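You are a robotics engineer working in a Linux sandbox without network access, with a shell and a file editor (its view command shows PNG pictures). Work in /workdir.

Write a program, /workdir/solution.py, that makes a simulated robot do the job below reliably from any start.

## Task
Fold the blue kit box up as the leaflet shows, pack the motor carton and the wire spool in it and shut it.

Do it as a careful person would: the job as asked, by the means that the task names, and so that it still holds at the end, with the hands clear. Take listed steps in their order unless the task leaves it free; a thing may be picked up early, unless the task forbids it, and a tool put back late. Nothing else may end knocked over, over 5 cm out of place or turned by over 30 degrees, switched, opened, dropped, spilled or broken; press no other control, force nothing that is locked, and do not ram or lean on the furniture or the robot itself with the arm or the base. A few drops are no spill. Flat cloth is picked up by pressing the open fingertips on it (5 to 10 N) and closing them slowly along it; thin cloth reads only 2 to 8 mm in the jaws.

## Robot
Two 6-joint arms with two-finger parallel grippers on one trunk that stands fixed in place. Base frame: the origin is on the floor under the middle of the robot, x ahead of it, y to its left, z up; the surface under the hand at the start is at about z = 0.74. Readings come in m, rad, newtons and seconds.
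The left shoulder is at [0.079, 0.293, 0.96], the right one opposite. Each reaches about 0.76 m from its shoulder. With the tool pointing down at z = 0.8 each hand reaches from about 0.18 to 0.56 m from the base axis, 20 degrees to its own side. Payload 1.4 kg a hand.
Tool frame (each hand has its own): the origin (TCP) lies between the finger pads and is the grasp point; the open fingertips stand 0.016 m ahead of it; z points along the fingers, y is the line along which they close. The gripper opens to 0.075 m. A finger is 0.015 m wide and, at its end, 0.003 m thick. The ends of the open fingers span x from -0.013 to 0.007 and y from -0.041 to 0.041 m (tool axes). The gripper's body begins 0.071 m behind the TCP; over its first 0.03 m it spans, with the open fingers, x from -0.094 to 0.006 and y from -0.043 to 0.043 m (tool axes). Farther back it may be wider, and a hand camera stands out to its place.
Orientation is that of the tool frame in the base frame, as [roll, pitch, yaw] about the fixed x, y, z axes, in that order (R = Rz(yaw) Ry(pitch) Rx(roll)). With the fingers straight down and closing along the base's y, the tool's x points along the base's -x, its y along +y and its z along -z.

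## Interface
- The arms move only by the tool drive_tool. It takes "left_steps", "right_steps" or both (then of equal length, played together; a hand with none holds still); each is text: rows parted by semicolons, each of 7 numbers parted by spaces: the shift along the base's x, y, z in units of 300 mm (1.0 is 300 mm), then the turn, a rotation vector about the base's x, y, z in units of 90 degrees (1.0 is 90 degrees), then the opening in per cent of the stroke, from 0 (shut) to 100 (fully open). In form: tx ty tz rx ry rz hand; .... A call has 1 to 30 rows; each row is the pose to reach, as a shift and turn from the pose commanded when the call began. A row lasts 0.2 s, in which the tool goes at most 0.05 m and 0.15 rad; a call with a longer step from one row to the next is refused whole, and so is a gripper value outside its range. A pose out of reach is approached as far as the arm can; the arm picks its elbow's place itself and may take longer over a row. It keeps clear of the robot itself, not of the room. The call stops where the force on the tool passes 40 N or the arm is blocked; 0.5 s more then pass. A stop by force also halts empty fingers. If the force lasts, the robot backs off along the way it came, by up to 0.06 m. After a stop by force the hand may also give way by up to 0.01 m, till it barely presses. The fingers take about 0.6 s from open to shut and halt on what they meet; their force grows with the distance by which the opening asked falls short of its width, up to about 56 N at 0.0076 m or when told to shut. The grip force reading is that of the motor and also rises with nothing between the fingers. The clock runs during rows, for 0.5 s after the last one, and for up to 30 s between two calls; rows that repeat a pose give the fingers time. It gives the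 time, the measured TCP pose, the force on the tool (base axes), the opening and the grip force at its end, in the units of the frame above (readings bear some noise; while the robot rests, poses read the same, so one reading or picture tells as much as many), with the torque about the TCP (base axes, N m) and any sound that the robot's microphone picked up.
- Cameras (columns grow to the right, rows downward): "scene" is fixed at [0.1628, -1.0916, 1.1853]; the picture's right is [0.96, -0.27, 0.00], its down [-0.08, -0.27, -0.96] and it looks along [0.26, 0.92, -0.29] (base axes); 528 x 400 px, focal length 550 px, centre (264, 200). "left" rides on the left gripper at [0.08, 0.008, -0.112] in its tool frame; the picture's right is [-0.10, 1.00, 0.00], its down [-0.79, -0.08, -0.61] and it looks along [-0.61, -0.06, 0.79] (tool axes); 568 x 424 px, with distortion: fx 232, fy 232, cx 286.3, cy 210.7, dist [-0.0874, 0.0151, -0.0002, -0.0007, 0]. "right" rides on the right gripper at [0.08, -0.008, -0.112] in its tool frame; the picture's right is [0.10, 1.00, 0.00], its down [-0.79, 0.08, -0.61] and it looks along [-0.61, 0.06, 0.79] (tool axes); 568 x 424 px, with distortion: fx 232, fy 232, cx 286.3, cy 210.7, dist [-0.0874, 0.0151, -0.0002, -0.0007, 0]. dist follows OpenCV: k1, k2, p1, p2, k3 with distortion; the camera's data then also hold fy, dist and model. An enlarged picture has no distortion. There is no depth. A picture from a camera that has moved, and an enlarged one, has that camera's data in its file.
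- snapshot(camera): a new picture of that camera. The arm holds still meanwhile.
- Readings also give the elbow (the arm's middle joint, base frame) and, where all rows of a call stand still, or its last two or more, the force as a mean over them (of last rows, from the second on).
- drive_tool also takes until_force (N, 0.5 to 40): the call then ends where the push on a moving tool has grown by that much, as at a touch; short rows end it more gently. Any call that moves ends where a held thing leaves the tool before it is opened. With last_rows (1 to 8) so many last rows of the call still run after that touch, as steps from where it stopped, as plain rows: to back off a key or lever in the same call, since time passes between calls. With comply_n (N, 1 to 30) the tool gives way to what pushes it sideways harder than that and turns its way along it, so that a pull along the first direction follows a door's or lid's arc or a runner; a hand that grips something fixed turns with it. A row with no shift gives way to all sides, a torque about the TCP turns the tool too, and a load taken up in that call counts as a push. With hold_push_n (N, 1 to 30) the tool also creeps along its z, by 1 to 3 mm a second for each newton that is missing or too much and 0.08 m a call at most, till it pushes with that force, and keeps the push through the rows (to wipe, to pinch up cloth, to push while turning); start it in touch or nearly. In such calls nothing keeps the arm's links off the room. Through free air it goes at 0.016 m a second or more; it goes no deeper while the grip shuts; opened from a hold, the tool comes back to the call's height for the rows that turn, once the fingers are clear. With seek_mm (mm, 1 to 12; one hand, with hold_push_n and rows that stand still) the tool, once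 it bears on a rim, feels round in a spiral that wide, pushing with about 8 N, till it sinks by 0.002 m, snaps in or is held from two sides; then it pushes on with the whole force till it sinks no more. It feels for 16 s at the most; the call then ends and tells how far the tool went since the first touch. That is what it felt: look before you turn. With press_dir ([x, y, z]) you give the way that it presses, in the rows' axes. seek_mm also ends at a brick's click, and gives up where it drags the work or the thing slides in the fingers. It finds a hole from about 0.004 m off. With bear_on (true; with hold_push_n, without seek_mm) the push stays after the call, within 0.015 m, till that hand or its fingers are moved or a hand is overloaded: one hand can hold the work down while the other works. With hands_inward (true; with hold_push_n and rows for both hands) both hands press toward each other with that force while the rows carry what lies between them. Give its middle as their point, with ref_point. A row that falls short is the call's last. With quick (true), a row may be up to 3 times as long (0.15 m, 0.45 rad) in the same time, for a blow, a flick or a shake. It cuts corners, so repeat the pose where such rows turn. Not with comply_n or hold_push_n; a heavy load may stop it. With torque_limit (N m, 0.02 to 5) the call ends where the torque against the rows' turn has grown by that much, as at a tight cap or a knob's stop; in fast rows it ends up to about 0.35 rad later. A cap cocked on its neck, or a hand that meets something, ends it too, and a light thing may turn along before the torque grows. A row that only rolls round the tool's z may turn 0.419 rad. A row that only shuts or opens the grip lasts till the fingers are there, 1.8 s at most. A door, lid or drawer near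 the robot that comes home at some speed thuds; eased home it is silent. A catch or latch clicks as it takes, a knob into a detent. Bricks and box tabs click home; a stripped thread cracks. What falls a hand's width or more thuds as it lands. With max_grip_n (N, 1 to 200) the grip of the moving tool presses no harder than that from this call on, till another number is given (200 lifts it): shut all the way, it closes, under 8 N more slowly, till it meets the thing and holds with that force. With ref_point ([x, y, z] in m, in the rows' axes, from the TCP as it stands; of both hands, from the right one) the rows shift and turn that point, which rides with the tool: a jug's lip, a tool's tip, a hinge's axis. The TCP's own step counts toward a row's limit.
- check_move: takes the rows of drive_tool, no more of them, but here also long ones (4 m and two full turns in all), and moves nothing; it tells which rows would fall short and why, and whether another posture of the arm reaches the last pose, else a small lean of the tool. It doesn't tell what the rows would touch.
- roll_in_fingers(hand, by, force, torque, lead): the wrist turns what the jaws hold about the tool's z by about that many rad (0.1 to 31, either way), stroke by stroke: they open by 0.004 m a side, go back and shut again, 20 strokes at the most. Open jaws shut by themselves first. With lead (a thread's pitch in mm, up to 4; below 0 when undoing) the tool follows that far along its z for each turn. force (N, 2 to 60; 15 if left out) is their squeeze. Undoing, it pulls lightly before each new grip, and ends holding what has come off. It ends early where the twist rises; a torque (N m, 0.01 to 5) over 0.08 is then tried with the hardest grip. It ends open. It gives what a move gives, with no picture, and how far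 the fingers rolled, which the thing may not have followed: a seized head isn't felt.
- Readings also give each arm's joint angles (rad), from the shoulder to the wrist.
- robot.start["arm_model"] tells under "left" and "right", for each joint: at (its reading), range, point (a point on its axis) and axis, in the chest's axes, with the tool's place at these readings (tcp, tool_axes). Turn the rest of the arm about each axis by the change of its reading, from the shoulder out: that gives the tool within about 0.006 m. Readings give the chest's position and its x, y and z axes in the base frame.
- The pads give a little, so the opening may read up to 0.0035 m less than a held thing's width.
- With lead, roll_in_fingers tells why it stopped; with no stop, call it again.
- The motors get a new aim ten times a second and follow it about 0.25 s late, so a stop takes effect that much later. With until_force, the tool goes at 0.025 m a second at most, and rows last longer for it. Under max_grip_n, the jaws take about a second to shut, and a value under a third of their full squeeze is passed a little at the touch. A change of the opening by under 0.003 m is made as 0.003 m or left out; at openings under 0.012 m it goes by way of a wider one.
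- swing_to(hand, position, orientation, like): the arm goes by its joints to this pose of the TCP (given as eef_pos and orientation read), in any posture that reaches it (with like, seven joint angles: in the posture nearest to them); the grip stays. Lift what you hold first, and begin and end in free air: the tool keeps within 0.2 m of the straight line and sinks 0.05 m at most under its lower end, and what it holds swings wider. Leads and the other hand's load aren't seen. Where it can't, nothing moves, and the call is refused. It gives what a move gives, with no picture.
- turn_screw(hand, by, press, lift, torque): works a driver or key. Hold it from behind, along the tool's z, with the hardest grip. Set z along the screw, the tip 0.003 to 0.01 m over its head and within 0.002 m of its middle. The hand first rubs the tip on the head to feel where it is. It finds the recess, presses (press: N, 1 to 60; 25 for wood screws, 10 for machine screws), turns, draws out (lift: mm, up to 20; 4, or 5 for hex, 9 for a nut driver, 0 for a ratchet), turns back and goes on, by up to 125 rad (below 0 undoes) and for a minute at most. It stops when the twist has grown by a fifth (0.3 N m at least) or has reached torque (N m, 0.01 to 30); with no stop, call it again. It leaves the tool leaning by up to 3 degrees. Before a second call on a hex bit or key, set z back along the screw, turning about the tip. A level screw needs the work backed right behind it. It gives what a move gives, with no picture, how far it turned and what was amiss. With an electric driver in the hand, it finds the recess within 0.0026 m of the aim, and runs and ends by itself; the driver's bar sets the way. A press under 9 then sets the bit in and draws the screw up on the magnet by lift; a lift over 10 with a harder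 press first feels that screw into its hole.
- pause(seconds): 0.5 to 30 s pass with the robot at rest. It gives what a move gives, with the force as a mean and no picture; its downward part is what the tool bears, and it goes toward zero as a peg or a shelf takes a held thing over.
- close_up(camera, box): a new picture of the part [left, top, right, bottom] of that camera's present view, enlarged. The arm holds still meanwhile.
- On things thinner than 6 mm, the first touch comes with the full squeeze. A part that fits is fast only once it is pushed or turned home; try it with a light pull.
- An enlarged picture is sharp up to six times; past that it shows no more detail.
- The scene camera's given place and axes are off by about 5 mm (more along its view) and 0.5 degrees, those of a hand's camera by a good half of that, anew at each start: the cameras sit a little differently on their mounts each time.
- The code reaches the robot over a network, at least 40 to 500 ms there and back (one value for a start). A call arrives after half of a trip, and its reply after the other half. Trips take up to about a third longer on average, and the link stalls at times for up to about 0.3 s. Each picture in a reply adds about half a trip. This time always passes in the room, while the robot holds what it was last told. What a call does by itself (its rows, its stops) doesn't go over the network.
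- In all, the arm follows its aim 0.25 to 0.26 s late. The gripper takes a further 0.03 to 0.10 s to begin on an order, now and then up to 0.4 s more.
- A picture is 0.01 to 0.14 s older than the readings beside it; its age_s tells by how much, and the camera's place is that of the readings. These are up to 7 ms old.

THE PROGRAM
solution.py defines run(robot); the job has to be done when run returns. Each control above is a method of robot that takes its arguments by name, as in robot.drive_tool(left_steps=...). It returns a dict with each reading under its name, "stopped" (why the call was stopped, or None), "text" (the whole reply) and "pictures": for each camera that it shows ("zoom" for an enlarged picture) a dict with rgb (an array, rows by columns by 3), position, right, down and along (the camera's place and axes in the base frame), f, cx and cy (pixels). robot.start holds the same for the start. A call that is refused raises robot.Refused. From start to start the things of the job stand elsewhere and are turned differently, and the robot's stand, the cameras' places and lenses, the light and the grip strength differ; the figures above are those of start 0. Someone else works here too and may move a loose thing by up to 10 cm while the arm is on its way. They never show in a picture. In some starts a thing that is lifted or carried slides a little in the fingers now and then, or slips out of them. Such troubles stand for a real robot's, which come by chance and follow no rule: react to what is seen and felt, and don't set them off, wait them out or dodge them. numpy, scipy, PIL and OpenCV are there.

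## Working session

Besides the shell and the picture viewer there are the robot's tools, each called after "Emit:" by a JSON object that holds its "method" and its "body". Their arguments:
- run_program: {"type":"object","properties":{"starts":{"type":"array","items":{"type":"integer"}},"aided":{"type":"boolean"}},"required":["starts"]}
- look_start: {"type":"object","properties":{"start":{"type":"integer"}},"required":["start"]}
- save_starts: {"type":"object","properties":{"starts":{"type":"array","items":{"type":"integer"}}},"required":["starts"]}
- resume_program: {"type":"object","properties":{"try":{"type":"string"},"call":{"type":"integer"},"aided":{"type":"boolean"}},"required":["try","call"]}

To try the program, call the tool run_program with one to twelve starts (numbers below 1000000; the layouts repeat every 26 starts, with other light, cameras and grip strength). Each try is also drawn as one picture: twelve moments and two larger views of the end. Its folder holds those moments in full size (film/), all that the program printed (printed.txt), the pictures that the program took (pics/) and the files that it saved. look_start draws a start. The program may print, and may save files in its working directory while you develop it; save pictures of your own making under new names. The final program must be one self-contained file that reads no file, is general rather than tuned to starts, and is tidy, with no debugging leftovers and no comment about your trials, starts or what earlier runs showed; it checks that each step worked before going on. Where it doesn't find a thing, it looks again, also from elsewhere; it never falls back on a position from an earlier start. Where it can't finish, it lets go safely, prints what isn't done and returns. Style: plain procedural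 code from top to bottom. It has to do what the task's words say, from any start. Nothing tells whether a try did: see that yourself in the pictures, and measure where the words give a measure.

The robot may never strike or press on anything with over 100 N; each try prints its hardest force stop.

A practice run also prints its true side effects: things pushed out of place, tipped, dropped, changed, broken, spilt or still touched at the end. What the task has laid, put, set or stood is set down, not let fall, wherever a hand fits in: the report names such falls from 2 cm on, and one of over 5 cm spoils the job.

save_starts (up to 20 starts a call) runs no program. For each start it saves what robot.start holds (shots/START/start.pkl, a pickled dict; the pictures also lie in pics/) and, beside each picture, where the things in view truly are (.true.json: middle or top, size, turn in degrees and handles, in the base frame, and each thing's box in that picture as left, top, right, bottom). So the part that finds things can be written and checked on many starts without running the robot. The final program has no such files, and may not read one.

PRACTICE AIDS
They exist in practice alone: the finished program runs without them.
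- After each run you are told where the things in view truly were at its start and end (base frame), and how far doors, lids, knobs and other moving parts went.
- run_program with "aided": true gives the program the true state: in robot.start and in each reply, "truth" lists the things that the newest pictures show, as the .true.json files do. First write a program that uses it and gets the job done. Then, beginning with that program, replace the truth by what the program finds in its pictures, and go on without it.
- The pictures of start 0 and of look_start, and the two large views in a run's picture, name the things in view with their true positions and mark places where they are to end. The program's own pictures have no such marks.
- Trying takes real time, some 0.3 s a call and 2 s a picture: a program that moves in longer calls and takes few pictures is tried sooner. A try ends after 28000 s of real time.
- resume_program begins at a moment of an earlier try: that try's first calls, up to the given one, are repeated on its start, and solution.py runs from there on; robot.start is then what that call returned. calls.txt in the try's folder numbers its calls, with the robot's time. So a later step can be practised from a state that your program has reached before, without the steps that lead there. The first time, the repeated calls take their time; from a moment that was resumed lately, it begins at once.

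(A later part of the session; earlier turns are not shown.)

```bash
cd /workdir && cat src/b_arm.py
```

```text
# ---------------------------------------------------------------- the arms

# Errors of one arm: joint zeros (6), camera shift and turn (6), base shift and turn (6), sag of four joints (4).
ERROR_MEAN = np.r_[np.zeros(15), np.radians([0, -0.8, 0]), 0.001, 0.0005, 0.010, 0.014]
ERROR_SPREAD = np.r_[np.radians([0.8, 0.8, 1.0, 1.7, 1.7, 2.6]), 2.3, 2.3, 2.6, np.radians([0.3, 0.25, 0.2]),
                     7, 3, 2, np.radians([0.35, 0.4, 0.2]), 0.0004, 0.002, 0.004, 0.005]
ERRORS = {LEFT: slice(0, 22), RIGHT: slice(22, 44)}
BACKLASH = 0.0017
GIVE = np.array([0.0125, 0.0135, 0.013, 0.11, 0.114, 0.1]) / 1000  # radians for each newton millimetre


def reading(hand, name):
    return np.array(S.reply[f"{HAND[hand]}_{name}"])


def joints(hand):
    return reading(hand, "joint angles")[JOINTS]


def jaw_gap(hand):
    return 1000 * float(reading(hand, "finger_gap"))


def read_pose(hand):
    return 1000 * reading(hand, "eef_pos"), Rotation.from_euler("xyz", reading(hand, "orientation")).as_matrix()


def camera_frame(picture):
    axes = np.column_stack([picture["right"], picture["down"], picture["along"]])
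    return Rotation.from_matrix(axes).as_matrix(), 1000 * np.array(picture["position"])


def begin(robot):
    """Set up the knowledge from the robot's first reply."""
    S.robot, S.reply, S.arm = robot, robot.start, {}
    chest, chest_axes = np.array(S.reply["chest position"]), np.array(S.reply["chest axes"]).T
    for hand, word in HAND.items():
        model = S.reply["arm_model"][word]
        position, axes = read_pose(hand)
        camera_axes, camera = camera_frame(S.reply["pictures"][word])
        joint_axes = np.array(model["axis"])[JOINTS] @ chest_axes.T
        S.arm[hand] = SimpleNamespace(
            at=np.array(model["at"])[JOINTS], limits=np.array(model["range"])[JOINTS].T + [[0.025], [-0.025]],
            points=1000 * (np.array(model["point"])[JOINTS] @ chest_axes.T + chest),
            axes=joint_axes / length(joint_axes)[:, None], tcp=position, tool=axes,
            camera=axes.T @ (camera - position), camera_axes=axes.T @ camera_axes,
            command=(position, axes, STROKE), bias=np.zeros(3), push=np.zeros(3), play=0.0, adrift=False)
    S.state = np.r_[ERROR_MEAN, ERROR_MEAN, 420, 0, 0]
    S.covariance = np.diag(np.r_[ERROR_SPREAD, ERROR_SPREAD, 0, 0, 0] ** 2)
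    S.angles = {name: 0.0 for name in PANELS}
    S.locked, S.items, S.clicks = {"base"}, {}, 0


def forward(hand, q):
    """The TCP, the tool axes, and the points and axes of the joints for these joint angles."""
    arm = S.arm[hand]
    rotation, shift, points, axes = np.eye(3), np.zeros(3), [], []
    for point, axis, change in zip(arm.points, arm.axes, q - arm.at):
        points.append(rotation @ point + shift)
        axes.append(rotation @ axis)
        rotation = rotation @ from_rotvec(axis * change)
        shift = points[-1] - rotation @ point
    return rotation @ arm.tcp + shift, rotation @ arm.tool, np.array(points), np.array(axes)


def inverse(hand, position, axes, q=None):
    """Joint angles for a TCP pose, and how far they stay from their limits; out of reach, the tool's turn gives way."""
    arm = S.arm[hand]
    if q is None:
        out = position - arm.points[0]
        heading = np.arctan2(out[1], out[0])
        roll = np.radians(wrap(np.degrees(np.arctan2(-axes[1, 0], -axes[0, 0]) - heading)))
        q = np.array([-heading * hand, 0.6, 1.5, 0.8, 1.57, np.clip(roll * hand, -1.8, 1.8)])
    for _ in range(40):
        now, now_axes, points, joint_axes = forward(hand, q)
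        error = np.r_[position - now, 60 * to_rotvec(axes @ now_axes.T)]
        jacobian = np.vstack([np.cross(joint_axes, now - points).T, 60 * joint_axes.T])
        for _ in range(2):
            change = jacobian.T @ np.linalg.solve(jacobian @ jacobian.T + 10 * np.eye(6), error)
            jacobian[:, ((q <= arm.limits[0]) & (change < 0)) | ((q >= arm.limits[1]) & (change > 0))] = 0
        if np.abs(change).max() < 1e-4:
            break
        q = np.clip(q + change * min(1, 0.4 / np.abs(change).max()), *arm.limits)
    return q, np.min([q - arm.limits[0], arm.limits[1] - q]) - length(error) / 60


def pose_error(hand, q, errors):
    """The shift and the turn that lead from the tool's read pose to its true one."""
    arm = S.arm[hand]
    position, axes, points, joint_axes = forward(hand, q)
    centres = np.array([points[1:3].mean(0), points[2:4].mean(0), points[4], points[5] + 40 * axes[:, 2]])
    weights = np.outer([0.0118, 0.0098, 0.0059, 0.0069], -Z)
    load = [joint_axes[j] @ np.cross(centres[j - 1:] - points[j], weights[j - 1:]).sum(0) for j in range(1, 5)]
    bent, bent_axes = forward(hand, q + errors[:6] + np.r_[arm.play, errors[18:] * load, 0])[:2]
    tilt = from_rotvec(errors[15:18])
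    return tilt @ (bent - arm.points[0]) + arm.points[0] + errors[12:15] - position, tilt @ bent_axes @ axes.T


def fingertip(hand):
    """The true pose of a hand."""
    position, axes = read_pose(hand)
    shift, rotation = pose_error(hand, joints(hand), S.state[ERRORS[hand]])
    return to_box((position + shift + rotation @ axes @ TIP, rotation @ axes, jaw_gap(hand)))


def motor_pose(hand, pose, q=None):
    """The TCP pose to command so that the hand truly takes this pose, and the joint angles there."""
    tip, axes, gap = to_base(pose)
    shift, rotation = np.zeros(3), np.eye(3)
    for _ in range(2):
        q = inverse(hand, tip - axes @ TIP - shift, rotation.T @ axes, q)[0]
        shift, rotation = pose_error(hand, q, S.state[ERRORS[hand]])
    return (tip - axes @ TIP - shift, rotation.T @ axes, gap), q


def pushing(hand, target, q):
    """The TCP pose to command so that the soft joints give the fingertip its wanted push at the target."""
    if not S.arm[hand].push.any():
        return target
    position, axes, points, joint_axes = forward(hand, q)
    torques = np.cross(joint_axes, position + axes @ TIP - points) @ S.arm[hand].push
    return (*forward(hand, q + GIVE * torques)[:2], target[2])


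def make_rows(hand, targets, step):
    """Short steps from the commanded pose through the targets, each of them within the arm's reach."""
    start, q, rows = S.arm[hand].command, joints(hand), []
    for position, axes, gap in targets:
        rotvec = to_rotvec(axes @ start[1].T)
        count = int(max(length(position - start[0]) / step, length(rotvec) / 0.135)) + 1
        for t in np.arange(1, count + 1) / count:
            q = inverse(hand, start[0] + (position - start[0]) * t, from_rotvec(rotvec * t) @ start[1], q)[0]
            rows.append((*forward(hand, q)[:2], start[2] + (gap - start[2]) * t))
        start = rows[-1]
    return rows


def row_text(start, row):
    numbers = np.r_[(row[0] - start[0]) / 300, to_rotvec(row[1] @ start[1].T) / (np.pi / 2),
                    np.clip(100 * row[2] / STROKE, 0, 100)]
    return " ".join(f"{number:.5f}" for number in numbers)


def drive(targets, step=30, dwell=0, **options):
    """Run hands through TCP poses, given as {hand: [pose, ...]}; False if the motion was cut short."""
    rows = {hand: make_rows(hand, poses, step) for hand, poses in targets.items()}
    count = max(len(part) for part in rows.values()) + round(dwell / 0.2)
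    for first in range(0, count, 30):
        before = {hand: (arm.command, joints(hand)[0]) for hand, arm in S.arm.items()}
        steps = {}
        for hand, part in rows.items():
            chunk = [part[min(i, len(part) - 1)] for i in range(first, min(first + 30, count))]
            steps[HAND[hand] + "_steps"] = ";".join(row_text(S.arm[hand].command, row) for row in chunk)
            S.arm[hand].command = chunk[-1]
        S.reply = S.robot.drive_tool(**steps, **options)
        S.clicks += sum(line.count("click") for line in S.reply["text"].splitlines() if line.startswith("heard"))
        complete = True
        for hand, arm in S.arm.items():
            arm.play = np.clip(arm.play - joints(hand)[0] + before[hand][1], -BACKLASH, BACKLASH)
            short = f"{HAND[hand]} hand out of reach" in S.reply["text"]
            arm.adrift |= bool(S.reply["stopped"]) or short
            if S.reply["stopped"] or short and length(read_pose(hand)[0] - arm.command[0]) > 10:
                arm.command, complete = (*read_pose(hand), arm.command[2]), False
        if not complete:
            # A stop takes the push off both hands, so a hand that holds the work down has to press again.
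            idle = {hand: [before[hand][0]] for hand in HAND if hand not in rows}
            if S.reply["stopped"] and idle:
                drive({**idle, **{hand: [S.arm[hand].command] for hand in rows}})
            return False
    return True


def move_together(paths, **options):
    targets = {}
    for hand, poses in paths.items():
        q, targets[hand] = joints(hand), []
        for pose in poses:
            target, q = motor_pose(hand, pose, q)
            targets[hand].append(shifted(pushing(hand, target, q), S.arm[hand].bias))
    return drive(targets, **options)


def move(hand, *poses, **options):
    return move_together({hand: poses}, **options)


def correct(hand, pose, axes=(1, 1, 1), gain=0.9, limit=20):
    """Lead the hand's commands by what it trails behind this pose; gives the error that was found."""
    arm = S.arm[hand]
    error = (pose[0] - fingertip(hand)[0]) * axes
    arm.bias = arm.bias + gain * box_frame()[0] @ error
    arm.bias *= limit / max(limit, length(arm.bias))
    return length(error)


def relax(hand):
    S.arm[hand].bias, S.arm[hand].push = np.zeros(3), np.zeros(3)


def push(hand, pose, force, **options):
    """Bear with a force, in newtons along the box's axes, on what the fingertips meet at a pose."""
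    S.arm[hand].push = box_frame()[0] @ force
    return move(hand, pose, **{"step": 12, **options})


def settle(hand, pose, within=2.0, axes=(1, 1, 1), limit=20, **options):
    """Move to a pose and correct for the soft joints until the hand is there."""
    for _ in range(4):
        move(hand, pose, **options)
        if length((pose[0] - fingertip(hand)[0]) * axes) < within:
            return True
        correct(hand, pose, axes, limit=limit)
    return False


def travel(hand, pose, **options):
    """Go through free air by the joints, so that the wrist turns the way it can."""
    arm = S.arm[hand]
    relax(hand)
    target, goal = motor_pose(hand, pose)
    start, height = joints(hand), read_pose(hand)[0][2]
    way = []
    for t in np.linspace(0, 1, int(np.abs(goal - start).max() / 0.35) + 2)[1:-1]:
        position, axes = forward(hand, start + (goal - start) * t)[:2]
        way.append((np.r_[position[:2], height + (target[0][2] - height) * t], axes, pose[2]))
    if not drive({hand: way + [target]}, step=40, **options):
        return False
    if arm.adrift:
        # After a stop the commanded pose is known only roughly; this sets it anew.
        position, axes, _ = arm.command
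        S.reply = S.robot.swing_to(hand=HAND[hand], position=(position / 1000).tolist(),
                                   orientation=Rotation.from_matrix(axes).as_euler("xyz").tolist(),
                                   like=reading(hand, "joint angles").tolist())
        arm.adrift = False
    return True


def set_jaws(hand, gap, dwell=0.6, **options):
    return drive({hand: [shifted(S.arm[hand].command, gap=gap)]}, dwell=dwell, **options)


def wait(hand, seconds):
    drive({hand: [S.arm[hand].command]}, dwell=seconds)


def park(hand):
    if length(read_pose(hand)[0] - [330, 300 * hand, 905]) > 25:
        travel(hand, to_box((np.array([330, 300 * hand, 890]), upright(0), 0)))


def press(hand, point, axes, force):
    """Come down on a point with the shut fingertips, and bear on it."""
    pose = (np.array(point, float), axes, 0)
    travel(hand, shifted(pose, 75 * Z))
    settle(hand, shifted(pose, 8 * Z), 3)
    push(hand, pose, -force * Z)


def rise(hand, height=85):
    """Take the load off a hand, then lift it straight up."""
    relax(hand)
    pose = shifted(fingertip(hand), gap=S.arm[hand].command[2])
    move(hand, shifted(pose, 4 * Z), shifted(pose, max(10, height - pose[0][2]) * Z), step=20)
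```

```bash
cd /workdir && cat src/c_see.py
```

```text
# ---------------------------------------------------------------- seeing

def project(picture, points):
    """Pixels of points given in the camera's axes."""
    x, y = (points[..., i] / np.maximum(points[..., 2], 1) for i in range(2))
    k1, k2, p1, p2 = picture["dist"][:4]
    square = np.minimum(x * x + y * y, 4)
    radial = 1 + k1 * square + k2 * square * square
    x, y = (x * radial + 2 * p1 * x * y + p2 * (square + 2 * x * x),
            y * radial + 2 * p2 * x * y + p1 * (square + 2 * y * y))
    return np.stack([picture["cx"] + picture["f"] * x, picture["cy"] + picture["f"] * y], -1) - 0.5


def rays(picture, pixels):
    flat = (np.asarray(pixels, float) + 0.5 - [picture["cx"], picture["cy"]]) / picture["f"]
    flat = cv2.undistortPointsIter(flat.reshape(-1, 1, 2), np.eye(3), np.array(picture["dist"], float),
                                   None, None, (cv2.TERM_CRITERIA_COUNT, 12, 0))
    return np.insert(flat.reshape(-1, 2), 2, 1, 1)


def sample(image, pixels, outside=0):
    pixels = pixels.astype("f4")
    return cv2.remap(image, pixels[..., 0], pixels[..., 1], cv2.INTER_LINEAR, borderValue=outside)


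def hand_hulls(gap):
    """Convex pieces of a gripper in tool axes, each given by sections of (z, least x, most x, least y, most y)."""
    pieces = [[(z, -95, 9, -45, 45) for z in (-58, -85)], [(z, -75, -14, -30, 30) for z in (-80, -200)]]
    for side in (1, -1):
        inner = side * gap / 2
        finger = [(z, x, 7, inner, inner + side * thick) for z, x, thick in
                  ((17, -8, 3), (-10, -34, 7), (-45, -70, 24), (-66, -95, 25))]
        pieces += [finger[i:i + 2] for i in range(3)]
    return [np.array([(x, y, z) for z, *span in piece for x in span[:2] for y in span[2:]]) for piece in pieces]


def camera_pose(hand, picture, errors):
    """The true axes and place of the camera that took a picture, in base axes."""
    arm = S.arm[hand]
    axes, place = camera_frame(picture)
    tool = axes @ arm.camera_axes.T
    shift, rotation = pose_error(hand, joints(hand), errors)
    mounted = rotation @ tool @ from_rotvec(errors[9:12])
    return (mounted @ arm.camera_axes,
            place - tool @ arm.camera + shift + rotation @ tool @ errors[6:9] + mounted @ arm.camera)


def take_picture(hand):
    """A picture with its measures of blue and the mask of what the two grippers hide."""
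    picture = dict(S.robot.snapshot(camera=HAND[hand])["pictures"][HAND[hand]])
    rgb = picture["rgb"].astype("f4")
    blue = rgb @ np.float32([-0.25, -0.75, 1])
    picture["blue"] = cv2.GaussianBlur(blue, (0, 0), 0.6)
    picture["share"] = cv2.GaussianBlur(blue, (0, 0), 0.8) / (cv2.GaussianBlur(rgb[..., 2], (0, 0), 0.8) + 12)
    picture["hidden"] = hidden = np.zeros(blue.shape, "f4")
    axes, place = camera_pose(hand, picture, S.state[ERRORS[hand]])
    for other in HAND:
        tip, tool, gap = to_base(fingertip(other))
        for hull in hand_hulls(gap):
            points = (hull[:, None] + (hull - hull[:, None]) * np.linspace(0, 1, 5)[:, None, None, None]).reshape(-1, 3)
            points = ((points - TIP) @ tool.T + tip - place) @ axes
            points = points[(points[:, 2] > 10) & (length(points[:, :2]) < 2 * points[:, 2])]
            if len(points) > 2:
                outline = cv2.convexHull(np.round(project(picture, points)).astype(np.int32))
                cv2.fillPoly(hidden, [outline], 1)
                cv2.polylines(hidden, [outline], True, 1, 8)
    return picture


def box_in_camera(hand, picture, state):
    axes, place = camera_pose(hand, picture, state[ERRORS[hand]])
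    rotation, origin = box_frame(state[-3:])
    return axes.T @ rotation, axes.T @ (origin - place)


def cast(angles, origin, directions):
    """The panel that each ray meets first, and whether it meets one of its printed faces."""
    nearest, number = np.full(len(directions), np.inf), np.full(len(directions), -1)
    on_face = np.zeros(len(directions), bool)
    for i, (panel, (rotation, shift)) in enumerate(zip(PANELS.values(), fold(angles).values())):
        start, way = rotation.T @ (origin - shift), directions @ rotation
        normals = np.vstack([Z, -Z, np.insert(panel.normals, 2, 0, 1)])
        slope = way @ normals.T + 1e-12
        depth = (np.r_[CARD / 2, CARD / 2, panel.offsets] - normals @ start) / slope
        entries = np.where(slope < 0, depth, -np.inf)
        entry = entries.max(1)
        hit = (entry > 0) & (entry < np.minimum(nearest, np.where(slope > 0, depth, np.inf).min(1)))
        face = entries.argmax(1) < 2
        for slot in [] if panel.parent else SLOTS:
            spot = (start + way * entry[:, None])[:, :2]
            face &= ~((spot > slot.min(0)) & (spot < slot.max(0))).all(1)
        nearest[hit], number[hit], on_face[hit] = entry[hit], i, face[hit]
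    return number, on_face


def visible_rims(picture, rotation, shift, angles, chosen=slice(None)):
    """Rim points where blue should meet something else: their place, pixel, outward direction and panel."""
    samples = RIM_SAMPLES[chosen]
    numbers, faces = samples[:, 0].astype(int), samples[:, 1:2]
    points, axes = folded_points(angles, numbers, np.c_[samples[:, 2:4], faces * CARD / 2])
    eye, seen = -rotation.T @ shift, points @ rotation.T + shift
    pixels = project(picture, seen)
    facing = ((eye - points) * axes[:, :, 2] * faces).sum(1) > 0.12 * length(seen)
    keep = (facing & (length(seen[:, :2]) < 1.9 * seen[:, 2]) & (pixels > 3).all(1)
            & (pixels < np.array(picture["blue"].shape[::-1]) - 4).all(1))
    points, pixels, numbers, faces = points[keep], pixels[keep], numbers[keep], faces[keep]
    if not keep.any():
        return points, pixels, pixels, numbers
    rims = np.einsum("nij,nj->ni", axes[keep, :, :2], samples[keep, 4:])
    along = project(picture, (points + rims) @ rotation.T + shift) - pixels
    outward = along[:, ::-1] * [-1, 1] * faces / (length(along)[:, None] + 1e-9)
    probes = np.vstack([pixels + distance * outward for distance in (-1.2, 0.6, 1.6)])
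    met, on_face = (part.reshape(3, -1) for part in cast(angles, eye, rays(picture, probes) @ rotation))
    keep = (met[0] == numbers) & on_face[0] & ~on_face[1:].any(0) & (sample(picture["hidden"], pixels[None])[0] == 0)
    return points[keep], pixels[keep], outward[keep], numbers[keep]


def find_rims(picture, pixels, outward, reach):
    """How far outward from each pixel the blue really ends, and whether such an edge was found."""
    steps = np.arange(-reach - 2, reach + 2.1, 0.5)
    lines = pixels[:, None] + steps[:, None] * outward[:, None]
    blue, share = sample(picture["blue"], lines), sample(picture["share"], lines)
    hidden = sample(picture["hidden"], lines, 1)
    drop, inside = blue[:, 2:-6] - blue[:, 6:-2], share[:, :-8]
    good = (inside > 0.2) & (np.minimum(share[:, 8:], share[:, 6:-2]) < 0.6 * inside) & (drop > 4)
    good &= (hidden[:, 8:] + hidden[:, :-8] == 0) & (drop >= np.roll(drop, 1, 1)) & (drop > np.roll(drop, -1, 1))
    score = good * np.minimum(drop / np.maximum(blue[:, :-8], 8), 0.7) / (1 + (steps[4:-4] / reach) ** 2)
    row, best = np.arange(len(pixels)), score[:, 1:-1].argmax(1) + 1
    before, peak, after = (drop[row, best + i] for i in (-1, 0, 1))
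    offset = 0.25 * (after - before) / np.maximum(2 * peak - before - after, 1e-3)
    return steps[4:-4][best] + np.clip(offset, -0.5, 0.5), score[row, best] > 0.1


def fit_box(picture, rotation, shift, angles, spread, free, reaches):
    """Fit the box's pose in the camera, and the angles of the `free` panels, to the rims in a picture.

    `spread` is the covariance of the pose beforehand; `free` gives the spread of each angle.
    """
    angles, change = dict(angles), np.zeros(6 + len(free))
    prior = np.diag(np.r_[np.zeros(6), 1 / np.radians(list(free.values())) ** 2])
    prior[:6, :6] = np.linalg.inv(spread)
    for reach in reaches:
        points, pixels, outward, numbers = visible_rims(picture, rotation, shift, angles)
        if len(points) < 20:
            return SimpleNamespace(count=0, quality=0, change=change[:6])
        offsets, found = find_rims(picture, pixels, outward, reach)
        slope = np.stack([((project(picture, (points + axis) @ rotation.T + shift) - pixels) * outward).sum(1)
                          for axis in (U, V, Z)], 1)
        columns, places = [slope, np.cross(points, slope)], fold(angles)
        for name in free:
            panel, (axes, origin) = PANELS[name], places[name]
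            carried = np.array([name in other.chain for other in PANELS.values()])[numbers]
            motion = np.cross(axes @ panel.axis, points - axes @ panel.point - origin)
            columns.append((carried * (motion * slope).sum(1))[:, None])
        jacobian, step = np.hstack(columns), np.zeros(len(change))
        for i in range(6):
            misfit = (offsets - jacobian @ step) / max(0.7, 0.5 * reach * 0.7 ** i)
            weights = found / ((1 + misfit ** 2) * max(1, reach / 3)) ** 2
            information = jacobian.T @ (jacobian * weights[:, None]) + prior
            step = np.linalg.solve(information, jacobian.T @ (weights * offsets) - prior @ change)
        rotation, shift, change = rotation @ from_rotvec(step[3:6]), shift + rotation @ step[:3], change + step
        angles.update({name: angles[name] + np.degrees(bend) for name, bend in zip(free, step[6:])})
    matched = found & (np.abs(offsets - jacobian @ step) < 1.2)
    return SimpleNamespace(rotation=rotation, shift=shift, angles=angles, change=change[:6], count=matched.sum(),
                           quality=matched.mean(), spread=np.linalg.inv(information)[:6, :6])


def scan_angle(picture, fit, name):
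    """The angle at which a panel, with all that hangs on it, matches the picture best."""
    chosen = np.array([name in panel.chain for panel in PANELS.values()])[RIM_SAMPLES[:, 0].astype(int)]
    tried, scores = np.arange(-6, 115, 3.0), []
    for angle in tried:
        _, pixels, outward, _ = visible_rims(picture, fit.rotation, fit.shift, {**fit.angles, name: angle}, chosen)
        found = find_rims(picture, pixels, outward, 3)[1] if len(pixels) else np.zeros(0)
        scores.append(np.sum(found - 0.4) - 0.03 * abs(angle - S.angles[name]))
    return tried[np.argmax(scores)]


def search_box(hand, picture, distance, angle):
    """The place within this distance and angle of the expected one at which the box covers the most blue."""
    points = folded_points(S.angles, FACE_SAMPLES[:, 0], np.insert(FACE_SAMPLES[:, 1:], 2, 0, 1))[0]
    axes, eye = camera_pose(hand, picture, S.state[ERRORS[hand]])
    blue = np.where(picture["hidden"] > 0, 0.4, picture["share"] > 0.2).astype("f4")
    best = S.state[-3:]
    for step, part in ((16, 3), (4, 1)):
        grid = np.mgrid[-distance:distance + 1:step, -distance:distance + 1:step, :1].reshape(3, -1).T
        candidates = []
        for heading in best[2] + np.arange(-angle, angle + 0.1, step / 2.5):
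            rotation, origin = box_frame([*best[:2], heading])
            seen = ((points[::part] @ rotation.T + origin - eye) @ axes + (grid @ axes)[:, None]).astype("f4")
            scores = sample(blue, project(picture, seen), 0.4).mean(1)
            candidates.append((scores.max(), *(origin + grid[scores.argmax()])[:2], heading))
        best, distance, angle = np.array(max(candidates)[1:]), 20, 8
    return best


def match_box(hand, picture, place, moved, tipped, unknown):
    """Fit the box to a picture, starting from a place; gives the fit and the filter's state after it."""
    state, covariance = np.r_[S.state[:-3], place], S.covariance.copy()
    covariance[-3:, -3:] += np.diag([moved, moved, moved / 2.5]) ** 2
    rotation, shift = box_in_camera(hand, picture, state)
    jacobian = np.zeros((6, len(state)))
    for i in np.r_[ERRORS[hand], 44:47]:
        moved_rotation, moved_shift = box_in_camera(hand, picture, state + 1e-4 * (np.arange(47) == i))
        jacobian[:, i] = np.r_[rotation.T @ (moved_shift - shift), to_rotvec(rotation.T @ moved_rotation)] / 1e-4
    noise = np.array([0.6, 0.6, 0.45, 0.0025, 0.0025, 0.0025]) + tipped * np.array([0, 0, 1.5, 0.017, 0.017, 0])
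    spread = jacobian @ covariance @ jacobian.T + np.diag(noise ** 2)
    free = {name: 8 if abs(angle) > 3 else 2 for name, angle in S.angles.items() if name not in S.locked}
    fit = fit_box(picture, rotation, shift, S.angles, spread, free, (24, 16, 10, 6, 4, 3, 2))
    if fit.count and unknown:
        for name in unknown:
            fit.angles[name] = scan_angle(picture, fit, name)
        change, fit = fit.change, fit_box(picture, fit.rotation, fit.shift, fit.angles, spread, free, (6, 4, 3, 2))
        fit.change = fit.change + change
    gain = covariance @ jacobian.T @ np.linalg.inv(spread)
    fit.trusted = fit.count > 60 and fit.quality > 0.5 and fit.change @ np.linalg.solve(spread, fit.change) < 40
    if fit.trusted:
        fit.state, fit.covariance = state + gain @ fit.change, covariance - gain @ (spread - fit.spread) @ gain.T
    return fit


def look(hand, *unknown, moved=10, tipped=0.3, distance=130, angle=45):
    """Find the box in this hand's picture; that also refines the arm's errors and the panels' angles.

    The box may have moved by about `moved`, and tipped by `tipped`; the `unknown` panels may be at any angle.
    """
    picture = take_picture(hand)
    fit = match_box(hand, picture, S.state[-3:], moved, tipped, unknown)
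    if not fit.trusted or fit.quality < 0.7:
        other = match_box(hand, picture, search_box(hand, picture, distance, angle), 25, tipped, unknown)
        if other.trusted and (not fit.trusted or other.count > 1.15 * fit.count):
            fit = other
    if fit.trusted:
        S.state, S.covariance, S.angles = fit.state, fit.covariance, fit.angles
    return fit.trusted


def item_pattern(name, heading):
    """An item's colour measure seen from above, at 2 mm a pixel: a green disc, or a yellow label with a dark stripe."""
    x, y = np.mgrid[-48:49:2, -48:49:2]
    if name == "spool":
        return np.clip((25.5 - np.hypot(x, y)) / 3, 0, 1).astype("f4")
    along, across = x * cos(heading) + y * sin(heading), y * cos(heading) - x * sin(heading)
    inside = np.clip((1 - np.maximum(np.abs(along) - 35, np.abs(across) - 22.5)) / 2, 0, 1)
    return (inside * np.clip((across + 9) / 2, -1, 1)).astype("f4")


def find_item(hand, name, near, distance, floor=0):
    """Look for an item within a distance of a point; gives its x, y and heading in base axes, or None."""
    picture, item = take_picture(hand), ITEMS[name]
    red, green, blue = cv2.GaussianBlur(picture["rgb"].astype("f4"), (0, 0), 0.7).transpose(2, 0, 1)
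    if name == "spool":
        colour = np.clip((green - np.maximum(red, blue)) / (green + 15), 0, 0.4) ** 1.5
    else:
        colour = (green - blue) / (red + 15)
    span = np.arange(-distance - 48, distance + 49, 2)
    grid = np.stack(np.meshgrid(near[0] + span, near[1] + span, TABLE + floor + item.seen_at, indexing="ij"), -1)
    axes, eye = camera_pose(hand, picture, S.state[ERRORS[hand]])
    points = (grid[:, :, 0] - eye) @ axes
    pixels = project(picture, points)
    unseen = (sample(picture["hidden"], pixels, 1) > 0) | (length(points[..., :2]) > 1.8 * points[..., 2])
    plan = sample(colour, pixels)
    plain = unseen | (sample(picture["share"], pixels) > 0.2)
    plan[plain] = np.median(plan[~plain]) if (~plain).any() else 0
    # An item is whole in view, and stands out in its colour from all that lies around it.
    smooth = cv2.GaussianBlur(plan, (0, 0), 4)
    ring = cv2.circle(np.zeros((71, 71), "u1"), (35, 35), item.ring // 2, 1)
    alone = cv2.dilate(smooth, np.ones((9, 9), "u1")) - cv2.dilate(smooth, ring)
    covered = [cv2.filter2D(unseen.astype("f4"), -1, part / part.sum()) for part in (np.ones((29, 29)), ring)]
    likely = ((alone > item.contrast) & (covered[0] < 0.05) & (covered[1] < 0.25))[24:-24, 24:-24]
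    matches = []
    for heading in range(0, 1 if name == "spool" else 360, 4):
        score = cv2.matchTemplate(plan, item_pattern(name, heading), cv2.TM_CCOEFF_NORMED) * likely
        i, j = np.unravel_index(score.argmax(), score.shape)
        matches.append((score[i, j], *grid[i + 24, j + 24, 0, :2], heading, alone[i + 24, j + 24]))
    S.match = max(matches)
    return np.array(max(matches)[1:4]) if max(matches)[0] > item.likeness else None
```

```bash
cd /workdir && cat src/d_moves.py
```

```text
# ---------------------------------------------------------------- handling

SHOULDERS = {LEFT: np.array([60, 300]), RIGHT: np.array([60, -300])}
WALL_GRIP = np.array([-73.4, 10, 15]), upright(-90), 0


def outward(hand, point):
    """The heading and the distance of a point, in base axes, from this hand's shoulder."""
    x, y = point[:2] - SHOULDERS[hand]
    return np.degrees(np.arctan2(y, x)), np.hypot(x, y)


def over_table(hand, point, height, wedge=None, gap=0, lean=0):
    """A pose over a point in base axes, leaning as far as the reach demands; `wedge` may be turned half round."""
    heading, distance = outward(hand, np.array(point))
    wedge = heading if wedge is None else heading + wrap(2 * (wedge - heading)) / 2
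    axes = upright(wedge, max(lean, (distance - 410) * 0.17), heading)
    return to_box((np.array([*point[:2], TABLE + height]), axes, gap))


def viewpoint(aim, wedge, lean, towards, distance=280):
    """The pose from which the camera sees a point just clear of the fingers; all is given in base axes."""
    axes = upright(wedge, lean, towards)
    return to_box((aim + axes @ ([-80, 0, 128] - distance * np.array([-0.45, 0, 0.89])), axes, 0))


def inspect(hand, *unknown, aim=(0, 0, 0), **options):
    """Look at the box from above, and from other places if that fails."""
    rotation, origin = box_frame()
    for wedge, lean, distance in ((0, 20, 280), (-45, 25, 300), (30, 20, 340)):
        travel(hand, viewpoint(origin + rotation @ aim + 50 * hand * V, wedge * hand, lean, -60 * hand, distance))
        if look(hand, *unknown, **options):
            return
    raise Unfinished("the box is not to be seen")


def hold_down(hand, point, axes=None, force=12):
    """Keep the box in place with one hand, and find it with the other; False if it has been moved meanwhile."""
    press(hand, point, box_frame()[0].T @ upright(0, 22, -72 * hand) if axes is None else axes, force)
    inspect(-hand)
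    return length(fingertip(hand)[0] - point) < 18


def withdraw(hand):
    rise(hand)
    park(hand)


def holds_card(hand):
    return 1 < jaw_gap(hand) < 6


def scoop(hand, name, along, toward, width):
    """Slide the lower finger under a panel whose edge stands a little off the table, and pinch it."""
    def pinch(radius, gap):
        return on_panel(name, 32, along, radius, toward, 25, gap, others={"front": 0, "top": 0})

    def low(radius, height):
        away = PANELS[name].away
        return shifted(pinch(0, 45), 23.7 * (Z * cos(32) - away * sin(32)) + radius * away + (height - 1.5) * Z)

    travel(hand, low(width + 35, 60))
    move(hand, low(width + 22, 20))
    move(hand, low(width + 16, 0), step=10)
    move(hand, low(width + 16, 5.5))
    settle(hand, low(17, 5), 3, (1, 1, 0), step=6)
    relax(hand)
    normal = Z * cos(32) - PANELS[name].away * sin(32)
    move(hand, *(shifted(pinch(14, gap), gap / 2 * normal) for gap in (34, 22, 10, 0)), dwell=0.6)
    return holds_card(hand)


def grasp(hand, pose, gap=40, distance=70):
    """Come along the fingers with open jaws, and shut them at a pose."""
    pose = shifted(pose, gap=gap)
    travel(hand, backed(pose, distance))
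    settle(hand, pose, 3)
    set_jaws(hand, 0, max_grip_n=200)


def let_go(hand, gap=24, distance=70):
    """Take the load off the fingers, open them and back away."""
    relax(hand)
    pose = shifted(fingertip(hand), gap=S.arm[hand].command[2])
    move(hand, pose)
    set_jaws(hand, gap, 0.4, max_grip_n=200)
    move(hand, backed(shifted(pose, gap=gap), distance))


def steps(first, last, step=7.5):
    return np.linspace(first, last, int(abs(last - first) / step) + 2)[1:]


def overfold(hand, name, pose_at, first, last, rest, sink=0):
    """Swing a pinched panel too far, wait until its crease has set, and let it go where it should rest."""
    move(hand, *(shifted(pose_at(angle), -sink * Z) for angle in steps(first, last)), dwell=4)
    move(hand, *(pose_at(angle) for angle in steps(last, rest)))
    let_go(hand)
    S.angles[name] = rest


def carried(pose, place, share=1):
    """A pose that is fixed to the box, when that has gone a share of the way to a place in base axes."""
    return to_box(to_base(pose, S.state[-3:] + share * (np.array(place) - S.state[-3:])))


def pitched(pose, angle):
    """A pose that is fixed to the box, when that is tipped forward over its front edge."""
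    return shifted(swung(pose, turn(V, -angle), -77 * U), -angle / 6 * Z)


def is_at(place, distance=15, angle=5):
    return length(S.state[-3:-1] - place[:2]) < distance and abs(S.state[-1] - place[2]) < angle


def take_box(place):
    """Grip the front wall with the right hand, slide the box to a place and hold it down there."""
    inspect(RIGHT)
    grasp(RIGHT, WALL_GRIP, distance=85)
    if not 6 < jaw_gap(RIGHT) < 13:
        return False
    relax(RIGHT)
    move(RIGHT, shifted(WALL_GRIP, 3 * Z))
    settle(RIGHT, shifted(carried(WALL_GRIP, place), 3 * Z), 4, (1, 1, 0), step=20)
    S.state[-3:] = place
    move(RIGHT, shifted(WALL_GRIP, -14 * Z))
    return 6 < jaw_gap(RIGHT) < 13


def locate(name):
    """Find an item, first where it was seen last and then all over its side of the table."""
    hand = ITEMS[name].hand
    spots = [(x, y * hand) for x, y in ((430, 260), (430, 130), (430, 390), (530, 230), (330, 260), (480, 0))]
    for spot in [S.items[name][:2]] + spots if name in S.items else spots:
        travel(hand, backed(over_table(hand, spot, 0, gap=STROKE), 150))
        place = find_item(hand, name, spot, 170)
        if place is not None:
            S.items[name] = place
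            return
    raise Unfinished(f"the {name} is not to be seen")


def holds_item(name):
    return abs(jaw_gap(ITEMS[name].hand) - ITEMS[name].width) < 7


def pick(name):
    """Take an item from the table, after a last look from right above it."""
    hand = ITEMS[name].hand
    locate(name)
    for _ in range(4):
        expected = S.items[name]
        wedge = expected[2] if name == "carton" else None
        travel(hand, backed(over_table(hand, expected, 5, wedge, STROKE), 125))
        place = find_item(hand, name, expected, 120)
        if place is None:
            locate(name)
            continue
        S.items[name] = place
        if length(place[:2] - expected[:2]) < 15:
            pose = over_table(hand, place, 5, place[2] if name == "carton" else None, STROKE)
            settle(hand, backed(pose, 40), 3)
            move(hand, pose, step=15)
            if fingertip(hand)[0][2] < 15:
                set_jaws(hand, 0, 1, max_grip_n=20)
                if holds_item(name):
                    return True
            let_go(hand, STROKE)
    return False


def put(name, *way):
    """Carry the held item along a way and set it down at the last pose; False if it slipped out."""
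    hand = ITEMS[name].hand
    relax(hand)
    for pose in [shifted(fingertip(hand), 14 * Z, 0), *way[:-1]]:
        settle(hand, pose, 4, step=22)
        if not holds_item(name):
            break
    else:
        move(hand, way[-1], step=10)
    held = holds_item(name)
    S.items[name] = to_base(fingertip(hand))[0]
    let_go(hand, min(STROKE, ITEMS[name].width + 20), 90)
    return held
```

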